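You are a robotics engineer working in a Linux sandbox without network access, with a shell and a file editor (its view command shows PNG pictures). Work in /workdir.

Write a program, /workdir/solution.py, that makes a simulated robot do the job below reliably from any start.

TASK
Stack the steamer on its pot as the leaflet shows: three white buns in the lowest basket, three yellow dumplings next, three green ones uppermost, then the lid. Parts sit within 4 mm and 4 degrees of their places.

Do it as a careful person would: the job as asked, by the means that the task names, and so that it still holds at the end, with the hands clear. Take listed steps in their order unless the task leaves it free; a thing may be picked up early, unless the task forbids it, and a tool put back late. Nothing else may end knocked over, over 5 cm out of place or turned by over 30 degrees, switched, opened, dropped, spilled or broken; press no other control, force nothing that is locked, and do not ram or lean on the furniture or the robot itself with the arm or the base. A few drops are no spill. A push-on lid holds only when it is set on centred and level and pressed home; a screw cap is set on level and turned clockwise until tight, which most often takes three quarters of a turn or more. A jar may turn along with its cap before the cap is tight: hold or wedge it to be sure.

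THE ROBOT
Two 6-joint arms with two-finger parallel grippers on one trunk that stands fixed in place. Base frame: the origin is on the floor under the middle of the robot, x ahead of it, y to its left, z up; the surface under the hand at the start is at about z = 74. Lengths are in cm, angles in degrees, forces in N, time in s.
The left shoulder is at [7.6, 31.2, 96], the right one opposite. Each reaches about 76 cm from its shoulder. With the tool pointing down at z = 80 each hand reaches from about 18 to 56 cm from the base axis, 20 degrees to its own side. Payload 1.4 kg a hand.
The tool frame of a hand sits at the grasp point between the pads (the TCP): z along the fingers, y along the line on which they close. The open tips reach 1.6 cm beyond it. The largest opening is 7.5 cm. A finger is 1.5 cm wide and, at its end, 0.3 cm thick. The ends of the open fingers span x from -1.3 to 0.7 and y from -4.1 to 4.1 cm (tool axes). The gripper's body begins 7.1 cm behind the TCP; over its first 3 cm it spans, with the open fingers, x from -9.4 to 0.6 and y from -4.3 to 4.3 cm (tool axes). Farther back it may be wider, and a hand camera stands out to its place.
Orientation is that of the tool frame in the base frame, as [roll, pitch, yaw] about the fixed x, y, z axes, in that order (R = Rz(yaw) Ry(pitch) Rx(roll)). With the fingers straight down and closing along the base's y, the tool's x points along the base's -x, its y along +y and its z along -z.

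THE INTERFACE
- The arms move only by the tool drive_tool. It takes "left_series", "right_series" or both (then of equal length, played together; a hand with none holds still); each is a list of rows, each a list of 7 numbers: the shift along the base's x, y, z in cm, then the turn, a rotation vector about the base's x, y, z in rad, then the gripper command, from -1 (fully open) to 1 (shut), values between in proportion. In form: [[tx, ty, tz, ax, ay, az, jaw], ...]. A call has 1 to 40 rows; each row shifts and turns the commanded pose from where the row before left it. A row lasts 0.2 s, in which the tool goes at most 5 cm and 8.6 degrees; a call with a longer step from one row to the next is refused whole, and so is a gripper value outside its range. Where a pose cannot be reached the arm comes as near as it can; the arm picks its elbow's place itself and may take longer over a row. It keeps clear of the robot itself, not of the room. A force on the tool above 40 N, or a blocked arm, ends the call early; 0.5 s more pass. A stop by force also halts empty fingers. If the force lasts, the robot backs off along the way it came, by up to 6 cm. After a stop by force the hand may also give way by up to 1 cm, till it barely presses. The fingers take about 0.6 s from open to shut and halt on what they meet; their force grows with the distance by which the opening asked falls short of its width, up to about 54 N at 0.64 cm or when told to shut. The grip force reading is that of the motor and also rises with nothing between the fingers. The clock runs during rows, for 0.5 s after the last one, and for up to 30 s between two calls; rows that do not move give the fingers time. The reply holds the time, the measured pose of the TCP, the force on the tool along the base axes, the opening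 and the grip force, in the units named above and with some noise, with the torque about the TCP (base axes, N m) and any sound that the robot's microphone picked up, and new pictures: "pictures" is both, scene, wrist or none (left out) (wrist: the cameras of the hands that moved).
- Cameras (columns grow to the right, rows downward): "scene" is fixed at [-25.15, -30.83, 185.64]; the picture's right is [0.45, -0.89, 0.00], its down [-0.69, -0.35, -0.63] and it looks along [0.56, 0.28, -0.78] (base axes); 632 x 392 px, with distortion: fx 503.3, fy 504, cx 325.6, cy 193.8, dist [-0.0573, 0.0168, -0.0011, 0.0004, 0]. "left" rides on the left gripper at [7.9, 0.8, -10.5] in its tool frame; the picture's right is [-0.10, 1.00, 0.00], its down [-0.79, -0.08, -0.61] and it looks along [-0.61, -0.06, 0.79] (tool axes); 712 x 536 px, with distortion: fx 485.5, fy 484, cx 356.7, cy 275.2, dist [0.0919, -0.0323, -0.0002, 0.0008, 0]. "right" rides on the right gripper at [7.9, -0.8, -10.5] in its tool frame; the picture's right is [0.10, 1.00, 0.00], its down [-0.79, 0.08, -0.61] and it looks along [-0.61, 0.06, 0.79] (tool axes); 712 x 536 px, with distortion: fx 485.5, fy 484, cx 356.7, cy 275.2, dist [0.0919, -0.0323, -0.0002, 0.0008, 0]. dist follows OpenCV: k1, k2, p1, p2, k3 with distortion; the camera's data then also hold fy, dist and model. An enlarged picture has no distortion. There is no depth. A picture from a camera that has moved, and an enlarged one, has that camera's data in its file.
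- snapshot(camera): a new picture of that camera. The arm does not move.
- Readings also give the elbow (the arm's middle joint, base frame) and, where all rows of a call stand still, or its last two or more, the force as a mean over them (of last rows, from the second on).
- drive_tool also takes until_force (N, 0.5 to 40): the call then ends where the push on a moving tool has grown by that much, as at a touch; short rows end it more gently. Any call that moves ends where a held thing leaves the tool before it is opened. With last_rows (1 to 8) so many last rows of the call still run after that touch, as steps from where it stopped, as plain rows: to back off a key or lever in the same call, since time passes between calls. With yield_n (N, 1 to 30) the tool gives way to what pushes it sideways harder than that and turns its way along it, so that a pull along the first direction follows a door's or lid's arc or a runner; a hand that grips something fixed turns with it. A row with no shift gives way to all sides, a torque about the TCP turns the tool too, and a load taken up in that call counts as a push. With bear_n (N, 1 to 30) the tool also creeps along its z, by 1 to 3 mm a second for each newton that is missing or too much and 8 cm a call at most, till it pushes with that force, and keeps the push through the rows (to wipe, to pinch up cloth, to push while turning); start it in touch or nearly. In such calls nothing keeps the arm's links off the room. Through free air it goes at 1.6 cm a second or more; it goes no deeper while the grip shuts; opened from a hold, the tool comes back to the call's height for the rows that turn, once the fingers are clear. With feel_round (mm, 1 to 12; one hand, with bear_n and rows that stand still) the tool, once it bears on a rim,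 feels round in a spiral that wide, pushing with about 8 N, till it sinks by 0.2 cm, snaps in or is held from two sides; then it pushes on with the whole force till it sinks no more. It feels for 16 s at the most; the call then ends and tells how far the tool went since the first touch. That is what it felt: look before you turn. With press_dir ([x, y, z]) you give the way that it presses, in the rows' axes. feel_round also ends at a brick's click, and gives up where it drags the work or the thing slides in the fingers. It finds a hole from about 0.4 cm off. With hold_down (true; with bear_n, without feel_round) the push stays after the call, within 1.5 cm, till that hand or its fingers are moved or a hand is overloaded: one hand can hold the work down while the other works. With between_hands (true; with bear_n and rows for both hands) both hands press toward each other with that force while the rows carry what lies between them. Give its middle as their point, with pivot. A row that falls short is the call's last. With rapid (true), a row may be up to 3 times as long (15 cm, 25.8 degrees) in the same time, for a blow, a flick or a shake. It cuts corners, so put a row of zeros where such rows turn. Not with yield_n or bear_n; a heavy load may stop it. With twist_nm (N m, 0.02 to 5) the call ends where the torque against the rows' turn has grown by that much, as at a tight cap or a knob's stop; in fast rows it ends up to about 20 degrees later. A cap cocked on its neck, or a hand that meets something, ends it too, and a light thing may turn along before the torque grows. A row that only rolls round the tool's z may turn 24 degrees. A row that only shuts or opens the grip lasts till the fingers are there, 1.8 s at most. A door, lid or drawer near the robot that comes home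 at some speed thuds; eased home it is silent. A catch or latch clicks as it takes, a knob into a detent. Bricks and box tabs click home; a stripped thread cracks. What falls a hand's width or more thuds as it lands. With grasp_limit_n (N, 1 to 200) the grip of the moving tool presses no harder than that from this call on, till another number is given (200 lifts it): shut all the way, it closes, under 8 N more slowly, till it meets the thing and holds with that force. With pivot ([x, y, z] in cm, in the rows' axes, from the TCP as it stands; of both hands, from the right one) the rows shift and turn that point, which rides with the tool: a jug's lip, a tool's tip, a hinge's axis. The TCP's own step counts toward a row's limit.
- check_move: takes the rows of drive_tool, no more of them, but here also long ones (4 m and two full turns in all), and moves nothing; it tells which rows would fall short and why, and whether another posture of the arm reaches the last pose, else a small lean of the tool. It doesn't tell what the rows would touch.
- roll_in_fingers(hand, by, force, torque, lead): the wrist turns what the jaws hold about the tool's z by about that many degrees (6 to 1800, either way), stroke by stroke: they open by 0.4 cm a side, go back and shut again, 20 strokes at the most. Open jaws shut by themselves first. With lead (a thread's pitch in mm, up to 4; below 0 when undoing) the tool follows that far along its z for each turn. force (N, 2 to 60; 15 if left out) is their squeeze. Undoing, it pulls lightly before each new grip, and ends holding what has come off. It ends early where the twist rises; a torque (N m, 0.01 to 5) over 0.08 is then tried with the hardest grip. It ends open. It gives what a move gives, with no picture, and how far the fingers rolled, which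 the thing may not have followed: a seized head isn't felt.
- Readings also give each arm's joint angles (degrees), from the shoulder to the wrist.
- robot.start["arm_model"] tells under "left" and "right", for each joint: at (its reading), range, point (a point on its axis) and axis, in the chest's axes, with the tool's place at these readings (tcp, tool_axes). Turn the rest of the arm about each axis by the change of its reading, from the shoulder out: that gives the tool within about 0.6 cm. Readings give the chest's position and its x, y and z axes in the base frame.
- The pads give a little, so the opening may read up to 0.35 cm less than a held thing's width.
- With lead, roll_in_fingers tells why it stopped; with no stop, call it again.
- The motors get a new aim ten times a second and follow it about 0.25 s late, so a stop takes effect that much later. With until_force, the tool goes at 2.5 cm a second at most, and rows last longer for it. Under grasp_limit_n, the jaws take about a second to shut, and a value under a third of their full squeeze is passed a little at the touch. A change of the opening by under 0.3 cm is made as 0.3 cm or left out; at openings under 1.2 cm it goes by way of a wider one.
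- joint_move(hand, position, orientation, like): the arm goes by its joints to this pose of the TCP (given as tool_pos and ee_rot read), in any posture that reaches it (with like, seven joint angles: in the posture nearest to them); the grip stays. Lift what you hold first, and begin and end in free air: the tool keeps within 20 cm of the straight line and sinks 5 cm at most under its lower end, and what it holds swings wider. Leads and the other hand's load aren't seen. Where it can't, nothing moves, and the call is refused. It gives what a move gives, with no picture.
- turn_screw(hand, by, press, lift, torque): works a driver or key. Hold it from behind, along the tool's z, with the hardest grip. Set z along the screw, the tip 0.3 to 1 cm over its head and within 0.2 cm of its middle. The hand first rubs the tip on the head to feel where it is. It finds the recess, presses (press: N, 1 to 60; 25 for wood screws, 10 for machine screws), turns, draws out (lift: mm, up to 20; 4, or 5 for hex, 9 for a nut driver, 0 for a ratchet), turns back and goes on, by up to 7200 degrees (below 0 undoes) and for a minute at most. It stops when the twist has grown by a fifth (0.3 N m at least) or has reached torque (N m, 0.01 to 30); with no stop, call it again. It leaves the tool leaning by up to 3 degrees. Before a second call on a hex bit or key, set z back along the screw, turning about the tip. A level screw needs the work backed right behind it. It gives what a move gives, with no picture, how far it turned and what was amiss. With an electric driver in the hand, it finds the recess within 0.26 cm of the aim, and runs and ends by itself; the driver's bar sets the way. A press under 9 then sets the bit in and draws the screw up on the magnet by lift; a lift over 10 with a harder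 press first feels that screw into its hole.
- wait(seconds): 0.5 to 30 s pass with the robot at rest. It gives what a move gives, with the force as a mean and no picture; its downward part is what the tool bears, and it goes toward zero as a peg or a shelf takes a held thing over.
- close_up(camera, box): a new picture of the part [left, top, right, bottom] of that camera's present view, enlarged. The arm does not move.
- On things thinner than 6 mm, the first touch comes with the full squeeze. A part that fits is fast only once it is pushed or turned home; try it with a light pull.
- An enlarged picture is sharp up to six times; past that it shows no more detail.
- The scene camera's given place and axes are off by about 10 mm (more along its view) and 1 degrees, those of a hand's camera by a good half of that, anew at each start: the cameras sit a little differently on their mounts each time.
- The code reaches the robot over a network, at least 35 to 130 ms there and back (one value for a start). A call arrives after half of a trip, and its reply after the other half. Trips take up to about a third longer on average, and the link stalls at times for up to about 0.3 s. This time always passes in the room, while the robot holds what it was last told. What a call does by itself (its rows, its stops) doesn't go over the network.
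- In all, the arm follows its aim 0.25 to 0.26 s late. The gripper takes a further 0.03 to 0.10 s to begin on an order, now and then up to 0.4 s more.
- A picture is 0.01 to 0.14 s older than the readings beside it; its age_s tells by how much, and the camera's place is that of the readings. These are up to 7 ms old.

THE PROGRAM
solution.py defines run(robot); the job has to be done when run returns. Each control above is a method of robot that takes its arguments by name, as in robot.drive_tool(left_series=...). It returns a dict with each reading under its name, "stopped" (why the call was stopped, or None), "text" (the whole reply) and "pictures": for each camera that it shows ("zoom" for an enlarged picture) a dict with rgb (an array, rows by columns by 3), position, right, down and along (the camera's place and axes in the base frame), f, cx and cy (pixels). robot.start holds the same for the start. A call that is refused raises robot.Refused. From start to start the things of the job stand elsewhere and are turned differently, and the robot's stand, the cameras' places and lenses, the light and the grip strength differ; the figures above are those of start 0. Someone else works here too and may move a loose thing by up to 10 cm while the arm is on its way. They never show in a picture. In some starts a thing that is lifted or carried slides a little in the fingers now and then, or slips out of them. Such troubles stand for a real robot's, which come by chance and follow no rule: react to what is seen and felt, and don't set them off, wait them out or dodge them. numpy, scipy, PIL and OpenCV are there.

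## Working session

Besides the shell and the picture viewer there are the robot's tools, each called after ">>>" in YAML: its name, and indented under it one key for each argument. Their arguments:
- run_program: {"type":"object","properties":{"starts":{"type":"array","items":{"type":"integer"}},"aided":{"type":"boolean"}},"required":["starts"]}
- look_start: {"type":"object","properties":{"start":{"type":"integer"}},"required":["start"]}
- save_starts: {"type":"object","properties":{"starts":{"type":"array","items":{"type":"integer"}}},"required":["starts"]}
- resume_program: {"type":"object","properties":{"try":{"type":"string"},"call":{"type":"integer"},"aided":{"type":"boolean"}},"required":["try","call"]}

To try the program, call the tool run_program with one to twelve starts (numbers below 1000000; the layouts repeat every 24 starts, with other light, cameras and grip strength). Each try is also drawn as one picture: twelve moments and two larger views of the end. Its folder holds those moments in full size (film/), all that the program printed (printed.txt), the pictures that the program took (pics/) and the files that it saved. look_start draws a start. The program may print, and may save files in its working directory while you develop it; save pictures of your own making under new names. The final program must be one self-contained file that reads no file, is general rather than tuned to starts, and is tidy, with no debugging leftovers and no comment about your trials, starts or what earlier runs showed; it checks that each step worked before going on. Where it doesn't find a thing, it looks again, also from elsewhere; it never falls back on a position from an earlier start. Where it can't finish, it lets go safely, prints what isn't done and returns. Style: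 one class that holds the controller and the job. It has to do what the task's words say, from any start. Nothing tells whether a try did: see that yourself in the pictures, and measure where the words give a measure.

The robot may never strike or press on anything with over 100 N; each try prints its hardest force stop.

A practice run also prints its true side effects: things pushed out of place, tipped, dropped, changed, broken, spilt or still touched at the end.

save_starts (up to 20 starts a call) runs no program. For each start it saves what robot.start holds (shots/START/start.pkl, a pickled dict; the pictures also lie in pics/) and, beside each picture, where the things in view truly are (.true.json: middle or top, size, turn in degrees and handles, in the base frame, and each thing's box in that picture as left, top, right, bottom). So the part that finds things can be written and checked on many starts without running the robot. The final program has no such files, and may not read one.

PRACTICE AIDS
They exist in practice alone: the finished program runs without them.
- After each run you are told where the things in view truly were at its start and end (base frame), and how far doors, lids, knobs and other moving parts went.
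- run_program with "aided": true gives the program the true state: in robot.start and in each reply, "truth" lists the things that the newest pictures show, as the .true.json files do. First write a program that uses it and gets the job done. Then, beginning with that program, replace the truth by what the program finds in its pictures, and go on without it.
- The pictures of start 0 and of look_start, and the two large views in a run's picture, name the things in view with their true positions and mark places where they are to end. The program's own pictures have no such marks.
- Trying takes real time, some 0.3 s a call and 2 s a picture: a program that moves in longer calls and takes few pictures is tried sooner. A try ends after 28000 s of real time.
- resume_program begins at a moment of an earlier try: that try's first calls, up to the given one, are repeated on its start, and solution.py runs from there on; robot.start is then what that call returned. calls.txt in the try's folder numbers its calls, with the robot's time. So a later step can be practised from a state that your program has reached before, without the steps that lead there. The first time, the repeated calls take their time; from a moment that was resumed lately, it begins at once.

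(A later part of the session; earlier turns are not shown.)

>>> run_program:
  starts: [76,77,78,79,80,81,82,83,84,85,86,87]

```text
start 76: the program ran to its end; ended at 1085 s after 555 calls; force stops 0; side effects: none; picture: runs/041_start76/film.png
truly, at the start (base frame, cm): steamer pot middle [63.3, 3.9, 77.0], turned -135.0 degrees; steamer basket middle [74.6, 38.5, 76.9], turned -140.0 degrees; pork bun middle [59.3, 22.8, 76.9], turned -94.0 degrees; pork bun middle [40.6, 12.2, 76.9], turned 106.0 degrees; pork bun middle [53.6, 16.8, 76.9], turned -14.0 degrees; steamer basket middle [80.6, 17.4, 76.9], turned -122.0 degrees; shumai dumpling middle [35.0, 6.3, 76.8], turned -174.0 degrees; shumai dumpling middle [57.6, 30.0, 76.8], turned -134.0 degrees; shumai dumpling middle [48.0, 10.9, 76.8], turned 66.0 degrees; steamer basket middle [49.0, -12.2, 76.9], turned -95.0 degrees; cabbage dumpling middle [52.0, 24.1, 76.8], turned -54.0 degrees; cabbage dumpling middle [42.3, 4.9, 76.8], turned 146.0 degrees; cabbage dumpling middle [46.3, 18.1, 76.8], turned 26.0 degrees; steamer lid middle [30.2, -7.6, 76.9], turned -135.0 degrees; dumpling board middle [48.5, 16.0, 74.6], turned -134.0 degrees
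truly, at the end (base frame, cm): steamer pot middle [63.3, 3.9, 77.0], turned -135.0 degrees; steamer basket middle [63.2, 4.0, 82.1], turned -136.0 degrees; steamer basket middle [63.3, 3.9, 87.1], turned -136.0 degrees; steamer basket middle [63.4, 3.9, 92.1], turned -136.0 degrees; steamer lid middle [63.3, 3.8, 97.1], turned -174.0 degrees; knurled nut middle [15.7, -44.0, 74.7], turned -135.0 degrees; knurled nut middle [20.5, -48.8, 74.7], turned -135.0 degrees; bearing block middle [16.3, -53.0, 75.6], turned -135.0 degrees; dough ramp middle [17.7, -62.2, 76.9], turned -135.0 degrees; side frame middle [5.1, -57.8, 78.4], turned -135.0 degrees; dumpling board middle [48.6, 16.0, 74.6], turned -134.0 degrees
The basket is 1.4 mm and 0.2 degrees off its place.
The bun is 1.0 mm and 0.1 degrees off its place.
The bun is 1.6 mm and 0.1 degrees off its place.
The bun is 2.1 mm and 0.1 degrees off its place.
The basket is 1.8 mm and 0.1 degrees off its place.
The shumai is 0.6 mm and 0.2 degrees off its place.
The shumai is 1.6 mm and 0.2 degrees off its place.
The shumai is 1.4 mm and 0.2 degrees off its place.
The basket is 0.5 mm and 0.1 degrees off its place.
The green is 1.4 mm and 0.2 degrees off its place.
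The green is 1.5 mm and 0.0 degrees off its place.
The green is 0.8 mm and 0.0 degrees off its place.
The lid is 0.9 mm and 0.1 degrees off its place.
The steamer is stacked.

start 77: the program ran to its end; ended at 1073 s after 534 calls; force stops 0; side effects: none; picture: runs/041_start77/film.png
truly, at the start (base frame, cm): steamer pot middle [63.3, 3.9, 77.0], turned -135.0 degrees; steamer basket middle [74.8, 38.0, 76.9], turned -137.0 degrees; pork bun middle [60.9, 22.3, 76.9], turned -95.0 degrees; pork bun middle [42.0, 12.3, 76.9], turned 105.0 degrees; pork bun middle [55.1, 16.5, 76.9], turned -15.0 degrees; steamer basket middle [81.3, 19.4, 76.9], turned -113.0 degrees; shumai dumpling middle [36.1, 6.5, 76.8], turned -175.0 degrees; shumai dumpling middle [59.5, 29.6, 76.8], turned -135.0 degrees; shumai dumpling middle [49.2, 10.7, 76.8], turned 65.0 degrees; steamer basket middle [47.8, -13.6, 76.9], turned -71.0 degrees; cabbage dumpling middle [53.6, 23.8, 76.8], turned -55.0 degrees; cabbage dumpling middle [43.4, 5.0, 76.8], turned 145.0 degrees; cabbage dumpling middle [47.8, 18.0, 76.8], turned 25.0 degrees; steamer lid middle [26.3, -9.2, 76.9], turned -135.0 degrees; dumpling board middle [50.0, 15.8, 74.6], turned -135.0 degrees; knurled nut middle [15.7, -44.0, 74.7], turned -135.0 degrees
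truly, at the end (base frame, cm): steamer pot middle [63.3, 3.9, 77.0], turned -135.0 degrees; steamer basket middle [63.4, 3.9, 82.1], turned -136.0 degrees; steamer basket middle [63.3, 4.0, 92.1], turned -135.0 degrees; steamer basket middle [63.4, 4.0, 87.1], turned -136.0 degrees; steamer lid middle [63.3, 4.0, 97.1], turned -28.0 degrees; knurled nut middle [15.7, -44.0, 74.7], turned -135.0 degrees; knurled nut middle [20.5, -48.8, 74.7], turned -135.0 degrees; bearing block middle [16.3, -53.0, 75.6], turned -135.0 degrees; dough ramp middle [17.7, -62.2, 76.9], turned -135.0 degrees; side frame middle [5.1, -57.8, 78.4], turned -135.0 degrees; dumpling board middle [50.0, 16.1, 74.6], turned -136.0 degrees
The basket is 1.6 mm and 0.2 degrees off its place.
The bun is 3.0 mm and 0.2 degrees off its place.
The bun is 1.0 mm and 0.1 degrees off its place.
The bun is 2.1 mm and 0.1 degrees off its place.
The basket is 2.0 mm and 0.2 degrees off its place.
The shumai is 2.2 mm and 0.1 degrees off its place.
The shumai is 2.9 mm and 0.0 degrees off its place.
The shumai is 2.6 mm and 0.1 degrees off its place.
The basket is 1.1 mm and 0.2 degrees off its place.
The green is 1.2 mm and 0.2 degrees off its place.
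The green is 2.1 mm and 0.1 degrees off its place.
The green is 2.2 mm and 0.1 degrees off its place.
The lid is 2.3 mm and 1.8 degrees off its place.
The steamer is stacked.

start 78: the program ran to its end; ended at 1535 s after 809 calls; force stops 0; side effects: none; picture: runs/041_start78/film.png
truly, at the start (base frame, cm): steamer pot middle [63.3, 3.9, 77.0], turned -135.0 degrees; steamer basket middle [75.3, 39.8, 76.9], turned -130.0 degrees; pork bun middle [61.3, 25.3, 76.9], turned -93.0 degrees; pork bun middle [42.7, 14.7, 76.9], turned 107.0 degrees; pork bun middle [55.7, 19.3, 76.9], turned -13.0 degrees; steamer basket middle [78.6, 17.2, 76.9], turned -137.0 degrees; shumai dumpling middle [37.1, 8.7, 76.8], turned -173.0 degrees; shumai dumpling middle [59.7, 32.5, 76.8], turned -133.0 degrees; shumai dumpling middle [50.1, 13.4, 76.8], turned 67.0 degrees; steamer basket middle [47.6, -13.4, 76.9], turned -113.0 degrees; cabbage dumpling middle [54.0, 26.6, 76.8], turned -53.0 degrees; cabbage dumpling middle [44.4, 7.4, 76.8], turned 147.0 degrees; cabbage dumpling middle [48.4, 20.6, 76.8], turned 27.0 degrees; steamer lid middle [27.7, -9.8, 76.9], turned -136.0 degrees; dumpling board middle [50.6, 18.5, 74.6], turned -133.0 degrees; knurled nut middle [15.7, -44.0, 74.7], turned -135.0 degrees
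truly, at the end (base frame, cm): steamer pot middle [63.3, 3.9, 77.0], turned -135.0 degrees; steamer basket middle [63.2, 3.9, 82.1], turned -135.0 degrees; steamer basket middle [63.3, 3.9, 87.1], turned -135.0 degrees; steamer basket middle [63.2, 4.0, 92.1], turned -137.0 degrees; steamer lid middle [63.2, 4.0, 97.1], turned 163.0 degrees; knurled nut middle [15.7, -44.0, 74.7], turned -135.0 degrees; knurled nut middle [20.5, -48.8, 74.7], turned -135.0 degrees; bearing block middle [16.3, -53.0, 75.6], turned -135.0 degrees; dough ramp middle [17.7, -62.2, 76.9], turned -135.0 degrees; side frame middle [5.1, -57.8, 78.4], turned -135.0 degrees; dumpling board middle [50.6, 18.5, 74.6], turned -133.0 degrees
The basket is 0.4 mm and 0.4 degrees off its place.
Setback: the bun slipped out of the left hand.
Setback: a stray bun had to go back to the board first.
The bun is 1.2 mm and 0.1 degrees off its place.
The bun is 2.2 mm and 0.1 degrees off its place.
The bun is 1.4 mm and 0.1 degrees off its place.
The basket is 0.7 mm and 0.1 degrees off its place.
Setback: the shumai slipped out of the left hand.
The shumai is 0.4 mm and 0.3 degrees off its place.
The shumai is 0.3 mm and 0.1 degrees off its place.
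The shumai is 2.6 mm and 0.0 degrees off its place.
The basket is 1.2 mm and 1.1 degrees off its place.
The green is 1.0 mm and 0.6 degrees off its place.
The green is 1.5 mm and 0.0 degrees off its place.
The green is 2.3 mm and 0.0 degrees off its place.
The lid is 1.3 mm and 0.2 degrees off its place.
The steamer is stacked.

start 79: the program ran to its end; ended at 1177 s after 640 calls; force stops 0; side effects: none; picture: runs/041_start79/film.png
truly, at the start (base frame, cm): steamer pot middle [63.3, 3.9, 77.0], turned -135.0 degrees; steamer basket middle [74.2, 38.3, 76.9], turned -129.0 degrees; pork bun middle [61.9, 22.7, 76.9], turned -95.0 degrees; pork bun middle [43.0, 12.6, 76.9], turned 105.0 degrees; pork bun middle [56.1, 16.9, 76.9], turned -15.0 degrees; steamer basket middle [79.4, 18.2, 76.9], turned -115.0 degrees; shumai dumpling middle [37.2, 6.8, 76.8], turned -175.0 degrees; shumai dumpling middle [60.4, 30.0, 76.8], turned -135.0 degrees; shumai dumpling middle [50.3, 11.1, 76.8], turned 65.0 degrees; steamer basket middle [48.6, -15.0, 76.9], turned -88.0 degrees; cabbage dumpling middle [54.6, 24.2, 76.8], turned -55.0 degrees; cabbage dumpling middle [44.5, 5.3, 76.8], turned 145.0 degrees; cabbage dumpling middle [48.8, 18.4, 76.8], turned 25.0 degrees; steamer lid middle [29.5, -6.3, 76.9], turned -143.0 degrees; dumpling board middle [51.0, 16.2, 74.6], turned -135.0 degrees; knurled nut middle [15.7, -44.0, 74.7], turned -135.0 degrees
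truly, at the end (base frame, cm): steamer pot middle [63.3, 3.9, 77.0], turned -135.0 degrees; steamer basket middle [63.3, 4.0, 82.1], turned -135.0 degrees; steamer basket middle [63.3, 3.9, 87.1], turned -135.0 degrees; steamer basket middle [63.2, 3.8, 92.1], turned -135.0 degrees; steamer lid middle [63.4, 3.7, 97.1], turned -43.0 degrees; knurled nut middle [15.7, -44.0, 74.7], turned -135.0 degrees; bearing block middle [16.3, -53.0, 75.6], turned -135.0 degrees; bridge bar middle [9.0, -54.0, 74.6], turned -135.0 degrees; side frame middle [5.1, -57.8, 78.4], turned -135.0 degrees; dumpling board middle [51.0, 16.2, 74.6], turned -135.0 degrees
The basket is 1.0 mm and 0.2 degrees off its place.
The bun is 1.8 mm and 0.1 degrees off its place.
The bun is 3.0 mm and 0.1 degrees off its place.
The bun is 1.7 mm and 0.1 degrees off its place.
The basket is 2.2 mm and 0.2 degrees off its place.
The shumai is 1.9 mm and 0.2 degrees off its place.
The shumai is 1.3 mm and 0.1 degrees off its place.
The shumai is 0.8 mm and 0.2 degrees off its place.
The basket is 1.0 mm and 0.2 degrees off its place.
Setback: the green slipped out of the left hand.
The green is 1.8 mm and 0.4 degrees off its place.
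The green is 3.1 mm and 0.1 degrees off its place.
The green is 2.4 mm and 0.0 degrees off its place.
The lid is 2.0 mm and 0.2 degrees off its place.
The steamer is stacked.

start 80: the program ran to its end; ended at 1065 s after 556 calls; force stops 0; side effects: none; picture: runs/041_start80/film.png
truly, at the start (base frame, cm): steamer pot middle [63.3, 3.9, 77.0], turned -135.0 degrees; steamer basket middle [74.5, 39.6, 76.9], turned -135.0 degrees; pork bun middle [61.6, 23.6, 76.9], turned -95.0 degrees; pork bun middle [42.6, 13.6, 76.9], turned 105.0 degrees; pork bun middle [55.7, 17.8, 76.9], turned -15.0 degrees; steamer basket middle [79.1, 18.8, 76.9], turned -124.0 degrees; shumai dumpling middle [36.8, 7.8, 76.8], turned -175.0 degrees; shumai dumpling middle [60.1, 30.9, 76.8], turned -135.0 degrees; shumai dumpling middle [49.9, 12.1, 76.8], turned 65.0 degrees; steamer basket middle [49.1, -13.2, 76.9], turned -79.0 degrees; cabbage dumpling middle [54.3, 25.1, 76.8], turned -55.0 degrees; cabbage dumpling middle [44.1, 6.3, 76.8], turned 145.0 degrees; cabbage dumpling middle [48.4, 19.3, 76.8], turned 25.0 degrees; steamer lid middle [27.9, -8.4, 76.9], turned -142.0 degrees; dumpling board middle [50.6, 17.1, 74.6], turned -135.0 degrees
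truly, at the end (base frame, cm): steamer pot middle [63.3, 3.9, 77.0], turned -135.0 degrees; steamer basket middle [63.3, 3.9, 82.1], turned -135.0 degrees; steamer basket middle [63.3, 3.9, 87.1], turned -135.0 degrees; steamer basket middle [63.3, 3.8, 92.1], turned -135.0 degrees; steamer lid middle [63.3, 3.8, 97.1], turned 167.0 degrees; dumpling board middle [50.6, 17.3, 74.6], turned -136.0 degrees
The basket is 0.3 mm and 0.1 degrees off its place.
The bun is 1.2 mm and 0.0 degrees off its place.
The bun is 1.6 mm and 0.1 degrees off its place.
The bun is 1.0 mm and 0.1 degrees off its place.
The basket is 1.2 mm and 0.1 degrees off its place.
The shumai is 1.1 mm and 0.1 degrees off its place.
The shumai is 1.7 mm and 0.2 degrees off its place.
The shumai is 1.0 mm and 0.2 degrees off its place.
The basket is 0.9 mm and 0.1 degrees off its place.
The green is 1.5 mm and 0.2 degrees off its place.
The green is 2.2 mm and 0.0 degrees off its place.
The green is 1.4 mm and 0.0 degrees off its place.
The lid is 0.8 mm and 0.4 degrees off its place.
The steamer is stacked.

start 81: the program ran to its end; ended at 834 s after 420 calls; force stops 0; side effects: none; picture: runs/041_start81/film.png
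truly, at the start (base frame, cm): steamer pot middle [63.3, 3.9, 77.0], turned -135.0 degrees; steamer basket middle [73.0, 36.3, 76.9], turned -139.0 degrees; pork bun middle [60.7, 22.9, 76.9], turned -96.0 degrees; pork bun middle [41.7, 13.0, 76.9], turned 104.0 degrees; pork bun middle [54.8, 17.2, 76.9], turned -16.0 degrees; steamer basket middle [79.4, 18.2, 76.9], turned -115.0 degrees; shumai dumpling middle [35.8, 7.3, 76.8], turned -176.0 degrees; shumai dumpling middle [59.3, 30.2, 76.8], turned -136.0 degrees; shumai dumpling middle [49.0, 11.5, 76.8], turned 64.0 degrees; steamer basket middle [47.3, -15.7, 76.9], turned -97.0 degrees; cabbage dumpling middle [53.4, 24.5, 76.8], turned -56.0 degrees; cabbage dumpling middle [43.1, 5.7, 76.8], turned 144.0 degrees; cabbage dumpling middle [47.5, 18.8, 76.8], turned 24.0 degrees; steamer lid middle [27.7, -9.3, 76.9], turned -133.0 degrees; dumpling board middle [49.7, 16.5, 74.6], turned -136.0 degrees; knurled nut middle [15.7, -44.0, 74.7], turned -135.0 degrees
truly, at the end (base frame, cm): steamer pot middle [63.3, 3.9, 77.0], turned -135.0 degrees; steamer basket middle [63.1, 3.9, 82.1], turned -135.0 degrees; pork bun middle [65.7, 1.3, 82.1], turned -87.0 degrees; pork bun middle [64.1, 7.4, 82.1], turned 51.0 degrees; pork bun middle [59.7, 2.9, 82.1], turned -99.0 degrees; steamer basket middle [88.3, 22.3, 76.9], turned -114.0 degrees; shumai dumpling middle [59.5, 3.1, 87.0], turned -127.0 degrees; shumai dumpling middle [65.8, 1.3, 87.0], turned -78.0 degrees; shumai dumpling middle [64.4, 7.3, 87.0], turned 44.0 degrees; steamer basket middle [63.2, 3.8, 87.1], turned -135.0 degrees; cabbage dumpling middle [53.4, 24.5, 76.8], turned -56.0 degrees; cabbage dumpling middle [43.1, 5.7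, 76.8], turned 144.0 degrees; cabbage dumpling middle [47.5, 18.8, 76.8], turned 24.0 degrees; steamer lid middle [27.7, -9.3, 76.9], turned -133.0 degrees; knurled nut middle [15.7, -44.0, 74.7], turned -135.0 degrees; bearing block middle [16.3, -53.0, 75.6], turned -135.0 degrees
The basket is 1.6 mm and 0.2 degrees off its place.
Setback: a bun is no longer where it was.
The bun is 1.2 mm and 0.1 degrees off its place.
The bun is 1.8 mm and 0.1 degrees off its place.
The bun is 1.0 mm and 0.0 degrees off its place.
The basket is 1.2 mm and 0.2 degrees off its place.
The shumai is 0.9 mm and 0.3 degrees off its place.
The shumai is 2.1 mm and 0.0 degrees off its place.
The shumai is 2.4 mm and 0.0 degrees off its place.
Setback: no hold was found for a basket.
Setback: no hold was found for a basket.
Setback: no hold was found for a basket.
Setback: no hold was found for a basket.
Setback: no hold was found for a basket.
Setback: no hold was found for a basket.
Setback: no hold was found for a basket.
Setback: no hold was found for a basket.
Setback: no hold was found for a basket.
Setback: no hold was found for a basket.
Stopped: the step with the basket did not succeed.
Not in place: basket, green, green, green, lid

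start 82: the program ran to its end; ended at 1104 s after 563 calls; force stops 0; side effects: none; picture: runs/041_start82/film.png
truly, at the start (base frame, cm): steamer pot middle [63.3, 3.9, 77.0], turned -135.0 degrees; steamer basket middle [74.5, 40.1, 76.9], turned -136.0 degrees; pork bun middle [61.1, 22.1, 76.9], turned -96.0 degrees; pork bun middle [42.0, 12.5, 76.9], turned 104.0 degrees; pork bun middle [55.2, 16.5, 76.9], turned -16.0 degrees; steamer basket middle [81.1, 21.7, 76.9], turned -133.0 degrees; shumai dumpling middle [36.1, 6.8, 76.8], turned -176.0 degrees; shumai dumpling middle [59.8, 29.5, 76.8], turned -136.0 degrees; shumai dumpling middle [49.2, 10.8, 76.8], turned 64.0 degrees; steamer basket middle [48.9, -13.3, 76.9], turned -97.0 degrees; cabbage dumpling middle [53.8, 23.8, 76.8], turned -56.0 degrees; cabbage dumpling middle [43.3, 5.1, 76.8], turned 144.0 degrees; cabbage dumpling middle [47.9, 18.1, 76.8], turned 24.0 degrees; steamer lid middle [29.1, -7.0, 76.9], turned -130.0 degrees; dumpling board middle [50.1, 15.9, 74.6], turned -136.0 degrees
truly, at the end (base frame, cm): steamer pot middle [63.3, 3.9, 77.0], turned -135.0 degrees; steamer basket middle [63.2, 4.0, 82.1], turned -136.0 degrees; steamer basket middle [63.3, 3.9, 87.1], turned -135.0 degrees; steamer basket middle [63.3, 3.9, 92.1], turned -135.0 degrees; steamer lid middle [63.4, 4.0, 97.1], turned -175.0 degrees; knurled nut middle [15.7, -44.0, 74.7], turned -135.0 degrees; knurled nut middle [20.5, -48.8, 74.7], turned -135.0 degrees; bearing block middle [16.3, -53.0, 75.6], turned -135.0 degrees; dough ramp middle [17.7, -62.2, 76.9], turned -135.0 degrees; side frame middle [5.1, -57.8, 78.4], turned -135.0 degrees; dumpling board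 middle [50.1, 15.9, 74.6], turned -136.0 degrees
The basket is 2.0 mm and 0.2 degrees off its place.
The bun is 2.0 mm and 0.1 degrees off its place.
The bun is 2.4 mm and 0.3 degrees off its place.
The bun is 2.5 mm and 0.1 degrees off its place.
The basket is 1.6 mm and 0.2 degrees off its place.
The shumai is 1.2 mm and 0.1 degrees off its place.
The shumai is 2.1 mm and 0.0 degrees off its place.
The shumai is 0.4 mm and 0.1 degrees off its place.
The basket is 1.0 mm and 0.2 degrees off its place.
The green is 1.0 mm and 0.2 degrees off its place.
The green is 1.8 mm and 0.1 degrees off its place.
The green is 1.4 mm and 0.0 degrees off its place.
The lid is 1.9 mm and 0.2 degrees off its place.
The steamer is stacked.

start 83: the program ran to its end; ended at 1039 s after 552 calls; force stops 0; side effects: none; picture: runs/041_start83/film.png
truly, at the start (base frame, cm): steamer pot middle [63.3, 3.9, 77.0], turned -135.0 degrees; steamer basket middle [74.3, 36.7, 76.9], turned -135.0 degrees; pork bun middle [61.2, 24.9, 76.9], turned -92.0 degrees; pork bun middle [42.9, 13.8, 76.9], turned 108.0 degrees; pork bun middle [55.8, 18.8, 76.9], turned -12.0 degrees; steamer basket middle [78.1, 18.5, 76.9], turned -138.0 degrees; shumai dumpling middle [37.5, 7.6, 76.8], turned -172.0 degrees; shumai dumpling middle [59.4, 32.1, 76.8], turned -132.0 degrees; shumai dumpling middle [50.3, 12.7, 76.8], turned 68.0 degrees; steamer basket middle [46.5, -15.9, 76.9], turned -85.0 degrees; cabbage dumpling middle [53.9, 26.0, 76.8], turned -52.0 degrees; cabbage dumpling middle [44.8, 6.6, 76.8], turned 148.0 degrees; cabbage dumpling middle [48.4, 19.9, 76.8], turned 28.0 degrees; steamer lid middle [29.4, -6.4, 76.9], turned -140.0 degrees; dumpling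 board middle [50.7, 17.8, 74.6], turned -132.0 degrees
truly, at the end (base frame, cm): steamer pot middle [63.3, 3.9, 77.0], turned -135.0 degrees; steamer basket middle [63.3, 3.9, 82.1], turned -135.0 degrees; steamer basket middle [63.2, 4.0, 87.1], turned -135.0 degrees; steamer basket middle [63.2, 4.1, 92.1], turned -135.0 degrees; steamer lid middle [63.2, 4.1, 97.1], turned 134.0 degrees; knurled nut middle [15.7, -44.0, 74.7], turned -135.0 degrees; knurled nut middle [20.5, -48.8, 74.7], turned -135.0 degrees; dough ramp middle [17.7, -62.2, 76.9], turned -135.0 degrees; dumpling board middle [50.7, 17.8, 74.6], turned -132.0 degrees
The basket is 0.7 mm and 0.2 degrees off its place.
The bun is 1.1 mm and 0.0 degrees off its place.
The bun is 0.7 mm and 0.1 degrees off its place.
The bun is 1.1 mm and 0.1 degrees off its place.
The basket is 0.7 mm and 0.3 degrees off its place.
The shumai is 0.9 mm and 0.1 degrees off its place.
The shumai is 2.6 mm and 0.1 degrees off its place.
The shumai is 1.4 mm and 0.2 degrees off its place.
The basket is 2.6 mm and 0.2 degrees off its place.
The green is 2.3 mm and 0.2 degrees off its place.
The green is 1.5 mm and 0.2 degrees off its place.
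The green is 1.4 mm and 0.1 degrees off its place.
The lid is 1.6 mm and 0.4 degrees off its place.
The steamer is stacked.

start 84: the program ran to its end; ended at 1271 s after 687 calls; force stops 0; side effects: none; picture: runs/041_start84/film.png
truly, at the start (base frame, cm): steamer pot middle [63.3, 3.9, 77.0], turned -135.0 degrees; steamer basket middle [74.2, 38.4, 76.9], turned -144.0 degrees; pork bun middle [61.2, 23.9, 76.9], turned -96.0 degrees; pork bun middle [42.2, 14.1, 76.9], turned 104.0 degrees; pork bun middle [55.3, 18.2, 76.9], turned -16.0 degrees; steamer basket middle [80.5, 16.2, 76.9], turned -131.0 degrees; shumai dumpling middle [36.3, 8.4, 76.8], turned -176.0 degrees; shumai dumpling middle [59.8, 31.2, 76.8], turned -136.0 degrees; shumai dumpling middle [49.4, 12.5, 76.8], turned 64.0 degrees; steamer basket middle [48.6, -14.2, 76.9], turned -90.0 degrees; cabbage dumpling middle [53.9, 25.5, 76.8], turned -56.0 degrees; cabbage dumpling middle [43.5, 6.8, 76.8], turned 144.0 degrees; cabbage dumpling middle [48.1, 19.8, 76.8], turned 24.0 degrees; steamer lid middle [29.1, -8.3, 76.9], turned -136.0 degrees; dumpling board middle [50.2, 17.6, 74.6], turned -136.0 degrees
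truly, at the end (base frame, cm): steamer pot middle [63.3, 3.9, 77.0], turned -135.0 degrees; steamer basket middle [63.3, 3.9, 82.1], turned -135.0 degrees; steamer basket middle [63.1, 3.9, 87.1], turned -137.0 degrees; steamer basket middle [63.3, 4.0, 92.1], turned -136.0 degrees; steamer lid middle [63.4, 4.0, 97.1], turned 179.0 degrees; knurled nut middle [20.5, -48.8, 74.7], turned -135.0 degrees; dough ramp middle [17.7, -62.2, 76.9], turned -135.0 degrees; dumpling board middle [50.3, 17.5, 74.6], turned -135.0 degrees
The basket is 2.0 mm and 0.7 degrees off its place.
The bun is 1.4 mm and 0.2 degrees off its place.
The bun is 1.4 mm and 0.0 degrees off its place.
The bun is 1.8 mm and 0.1 degrees off its place.
The basket is 2.7 mm and 1.0 degrees off its place.
The shumai is 3.1 mm and 0.1 degrees off its place.
The shumai is 1.6 mm and 0.1 degrees off its place.
The shumai is 1.7 mm and 0.3 degrees off its place.
The basket is 2.2 mm and 0.5 degrees off its place.
Setback: a green is no longer where it was.
The green is 1.3 mm and 0.4 degrees off its place.
The green is 2.4 mm and 0.1 degrees off its place.
The green is 1.0 mm and 0.1 degrees off its place.
The lid is 1.0 mm and 0.1 degrees off its place.
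The steamer is stacked.

start 85: the program ran to its end; ended at 1057 s after 547 calls; force stops 0; side effects: none; picture: runs/041_start85/film.png
truly, at the start (base frame, cm): steamer pot middle [63.3, 3.9, 77.0], turned -135.0 degrees; steamer basket middle [74.0, 39.0, 76.9], turned -132.0 degrees; pork bun middle [61.8, 24.1, 76.9], turned -96.0 degrees; pork bun middle [42.8, 14.2, 76.9], turned 104.0 degrees; pork bun middle [55.9, 18.4, 76.9], turned -16.0 degrees; steamer basket middle [78.5, 18.2, 76.9], turned -124.0 degrees; shumai dumpling middle [36.9, 8.5, 76.8], turned -176.0 degrees; shumai dumpling middle [60.4, 31.4, 76.8], turned -136.0 degrees; shumai dumpling middle [50.1, 12.6, 76.8], turned 64.0 degrees; steamer basket middle [47.9, -15.7, 76.9], turned -96.0 degrees; cabbage dumpling middle [54.5, 25.7, 76.8], turned -56.0 degrees; cabbage dumpling middle [44.2, 6.9, 76.8], turned 144.0 degrees; cabbage dumpling middle [48.7, 19.9, 76.8], turned 24.0 degrees; steamer lid middle [28.0, -8.4, 76.9], turned -140.0 degrees; dumpling board middle [50.8, 17.7, 74.6], turned -136.0 degrees
truly, at the end (base frame, cm): steamer pot middle [63.3, 3.9, 77.0], turned -135.0 degrees; steamer basket middle [63.4, 4.0, 82.1], turned -135.0 degrees; steamer basket middle [63.4, 4.0, 87.1], turned -135.0 degrees; steamer basket middle [63.3, 3.9, 92.1], turned -135.0 degrees; steamer lid middle [63.2, 3.7, 97.1], turned -41.0 degrees; dumpling board middle [50.8, 17.8, 74.6], turned -135.0 degrees
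The basket is 1.9 mm and 0.2 degrees off its place.
The bun is 1.9 mm and 0.2 degrees off its place.
The bun is 2.3 mm and 0.2 degrees off its place.
The bun is 2.9 mm and 0.1 degrees off its place.
The basket is 2.1 mm and 0.2 degrees off its place.
The shumai is 2.4 mm and 0.2 degrees off its place.
The shumai is 1.8 mm and 0.0 degrees off its place.
The shumai is 1.7 mm and 0.1 degrees off its place.
The basket is 1.6 mm and 0.1 degrees off its place.
The green is 1.3 mm and 0.3 degrees off its place.
The green is 1.6 mm and 0.0 degrees off its place.
The green is 1.8 mm and 0.1 degrees off its place.
The lid is 1.9 mm and 0.2 degrees off its place.
The steamer is stacked.

start 86: the program ran to its end; ended at 1115 s after 571 calls; force stops 0; side effects: none; picture: runs/041_start86/film.png
truly, at the start (base frame, cm): steamer pot middle [63.3, 3.9, 77.0], turned -135.0 degrees; steamer basket middle [72.8, 37.9, 76.9], turned -132.0 degrees; pork bun middle [60.3, 24.0, 76.9], turned -92.0 degrees; pork bun middle [42.0, 12.9, 76.9], turned 108.0 degrees; pork bun middle [54.8, 17.9, 76.9], turned -12.0 degrees; steamer basket middle [79.1, 17.2, 76.9], turned -127.0 degrees; shumai dumpling middle [36.5, 6.8, 76.8], turned -172.0 degrees; shumai dumpling middle [58.5, 31.2, 76.8], turned -132.0 degrees; shumai dumpling middle [49.4, 11.8, 76.8], turned 68.0 degrees; steamer basket middle [47.7, -14.4, 76.9], turned -88.0 degrees; cabbage dumpling middle [53.0, 25.1, 76.8], turned -52.0 degrees; cabbage dumpling middle [43.9, 5.7, 76.8], turned 148.0 degrees; cabbage dumpling middle [47.5, 19.0, 76.8], turned 28.0 degrees; steamer lid middle [30.4, -6.7, 76.9], turned -139.0 degrees; dumpling board middle [49.8, 17.0, 74.6], turned -132.0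 degrees
truly, at the end (base frame, cm): steamer pot middle [63.3, 3.9, 77.0], turned -135.0 degrees; steamer basket middle [63.3, 3.8, 82.1], turned -136.0 degrees; steamer basket middle [63.3, 3.9, 87.1], turned -136.0 degrees; steamer basket middle [63.2, 3.8, 92.1], turned -136.0 degrees; steamer lid middle [63.2, 3.8, 97.1], turned -173.0 degrees; bearing block middle [16.3, -53.0, 75.6], turned -135.0 degrees; bridge bar middle [9.0, -54.0, 74.6], turned -135.0 degrees; dough ramp middle [17.7, -62.2, 76.9], turned -135.0 degrees; dumpling board middle [49.8, 16.9, 74.6], turned -132.0 degrees
The basket is 1.0 mm and 0.2 degrees off its place.
The bun is 2.0 mm and 0.1 degrees off its place.
The bun is 1.4 mm and 0.0 degrees off its place.
The bun is 2.1 mm and 0.1 degrees off its place.
The basket is 1.0 mm and 0.3 degrees off its place.
The shumai is 1.0 mm and 0.2 degrees off its place.
The shumai is 0.7 mm and 0.1 degrees off its place.
The shumai is 3.0 mm and 0.2 degrees off its place.
The basket is 1.3 mm and 0.1 degrees off its place.
The green is 1.4 mm and 0.1 degrees off its place.
The green is 1.6 mm and 0.0 degrees off its place.
The green is 1.3 mm and 0.1 degrees off its place.
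The lid is 1.0 mm and 0.1 degrees off its place.
The steamer is stacked.

start 87: the program ran to its end; ended at 1190 s after 610 calls; force stops 0; side effects: none; picture: runs/041_start87/film.png
truly, at the start (base frame, cm): steamer pot middle [63.3, 3.9, 77.0], turned -135.0 degrees; steamer basket middle [74.1, 38.9, 76.9], turned -135.0 degrees; pork bun middle [62.7, 24.4, 76.9], turned -94.0 degrees; pork bun middle [44.0, 14.0, 76.9], turned 106.0 degrees; pork bun middle [57.0, 18.5, 76.9], turned -14.0 degrees; steamer basket middle [79.8, 16.7, 76.9], turned -130.0 degrees; shumai dumpling middle [38.3, 8.1, 76.8], turned -174.0 degrees; shumai dumpling middle [61.1, 31.6, 76.8], turned -134.0 degrees; shumai dumpling middle [51.3, 12.6, 76.8], turned 66.0 degrees; steamer basket middle [49.0, -12.2, 76.9], turned -95.0 degrees; cabbage dumpling middle [55.4, 25.7, 76.8], turned -54.0 degrees; cabbage dumpling middle [45.6, 6.7, 76.8], turned 146.0 degrees; cabbage dumpling middle [49.7, 19.9, 76.8], turned 26.0 degrees; steamer lid middle [31.0, -3.2, 76.9], turned -135.0 degrees; dumpling board middle [51.9, 17.7, 74.6], turned -134.0 degrees; knurled nut middle [15.7, -44.0, 74.7], turned -135.0 degrees
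truly, at the end (base frame, cm): steamer pot middle [63.3, 3.9, 77.0], turned -135.0 degrees; steamer basket middle [63.3, 4.0, 82.1], turned -135.0 degrees; steamer basket middle [63.3, 3.9, 87.1], turned -135.0 degrees; steamer basket middle [63.1, 4.0, 92.1], turned -135.0 degrees; steamer lid middle [63.2, 3.9, 97.1], turned -33.0 degrees; knurled nut middle [15.7, -44.0, 74.7], turned -135.0 degrees; knurled nut middle [20.5, -48.8, 74.7], turned -135.0 degrees; bearing block middle [16.3, -53.0, 75.6], turned -135.0 degrees; dough ramp middle [17.7, -62.2, 76.9], turned -135.0 degrees; side frame middle [5.1, -57.8, 78.4], turned -135.0 degrees; dumpling board middle [51.9, 17.7, 74.6], turned -134.0 degrees
The basket is 0.8 mm and 0.4 degrees off its place.
The bun is 1.8 mm and 6.5 degrees off its place.
The bun is 1.4 mm and 0.0 degrees off its place.
The bun is 1.0 mm and 0.1 degrees off its place.
The basket is 1.2 mm and 0.2 degrees off its place.
The shumai is 0.7 mm and 0.2 degrees off its place.
The shumai is 1.0 mm and 0.1 degrees off its place.
The shumai is 1.0 mm and 0.2 degrees off its place.
The basket is 0.8 mm and 0.2 degrees off its place.
The green is 1.3 mm and 0.1 degrees off its place.
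The green is 1.0 mm and 0.1 degrees off its place.
The green is 2.1 mm and 0.1 degrees off its place.
The lid is 1.6 mm and 0.2 degrees off its place.
Not in place: bun
```

```bash
cd /workdir/runs/041_start87; head -c 600 calls.txt; echo; grep -n snapshot calls.txt | awk -F: '{print $2}' | cut -c1-60 | sed -n 14,52p
```

```text
1 1.6 s drive_tool
2 4.4 s drive_tool
3 7.8 s drive_tool
4 8.9 s wait
5 9.0 s snapshot
6 11.7 s drive_tool
7 12.8 s wait
8 12.9 s snapshot
9 17.4 s drive_tool
10 18.5 s wait
11 18.6 s snapshot
12 20.9 s drive_tool
13 22.0 s wait
14 22.0 s snapshot
15 24.4 s drive_tool
16 25.4 s wait
17 25.5 s snapshot
18 28.4 s drive_tool
19 29.5 s wait
20 29.6 s snapshot
21 33.9 s drive_tool
22 37.9 s drive_tool
23 38.9 s wait
24 39.0 s snapshot
25 41.3 s drive_tool
26 42.5 s wait
27 42.5 s snapshot
28 45.8 s drive_tool
29 46.9 s wait
30 47.0 s snapshot
31 50.2 s drive_tool
32 51.3 s wait
33 51.4 s snapshot
3
51 109.2 s snapshot
64 135.7 s snapshot
66 137.0 s snapshot
71 145.1 s snapshot
77 153.9 s snapshot
84 166.1 s snapshot
88 169.7 s snapshot
95 184.2 s snapshot
98 187.7 s snapshot
104 199.5 s snapshot
111 213.2 s snapshot
113 214.6 s snapshot
127 251.8 s snapshot
130 255.5 s snapshot
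139 271.4 s snapshot
144 284.3 s snapshot
146 285.7 s snapshot
165 328.4 s snapshot
170 334.3 s snapshot
181 351.6 s snapshot
187 366.6 s snapshot
189 368.2 s snapshot
202 395.3 s snapshot
207 407.0 s snapshot
211 411.6 s snapshot
218 425.0 s snapshot
222 429.7 s snapshot
233 451.9 s snapshot
235 453.2 s snapshot
239 458.5 s snapshot
243 464.5 s snapshot
250 476.7 s snapshot
254 480.4 s snapshot
261 496.3 s snapshot
264 499.7 s snapshot
270 511.1 s snapshot
275 522.4 s snapshot
277 523.8 s snapshot
291 554.2 s snapshot
```

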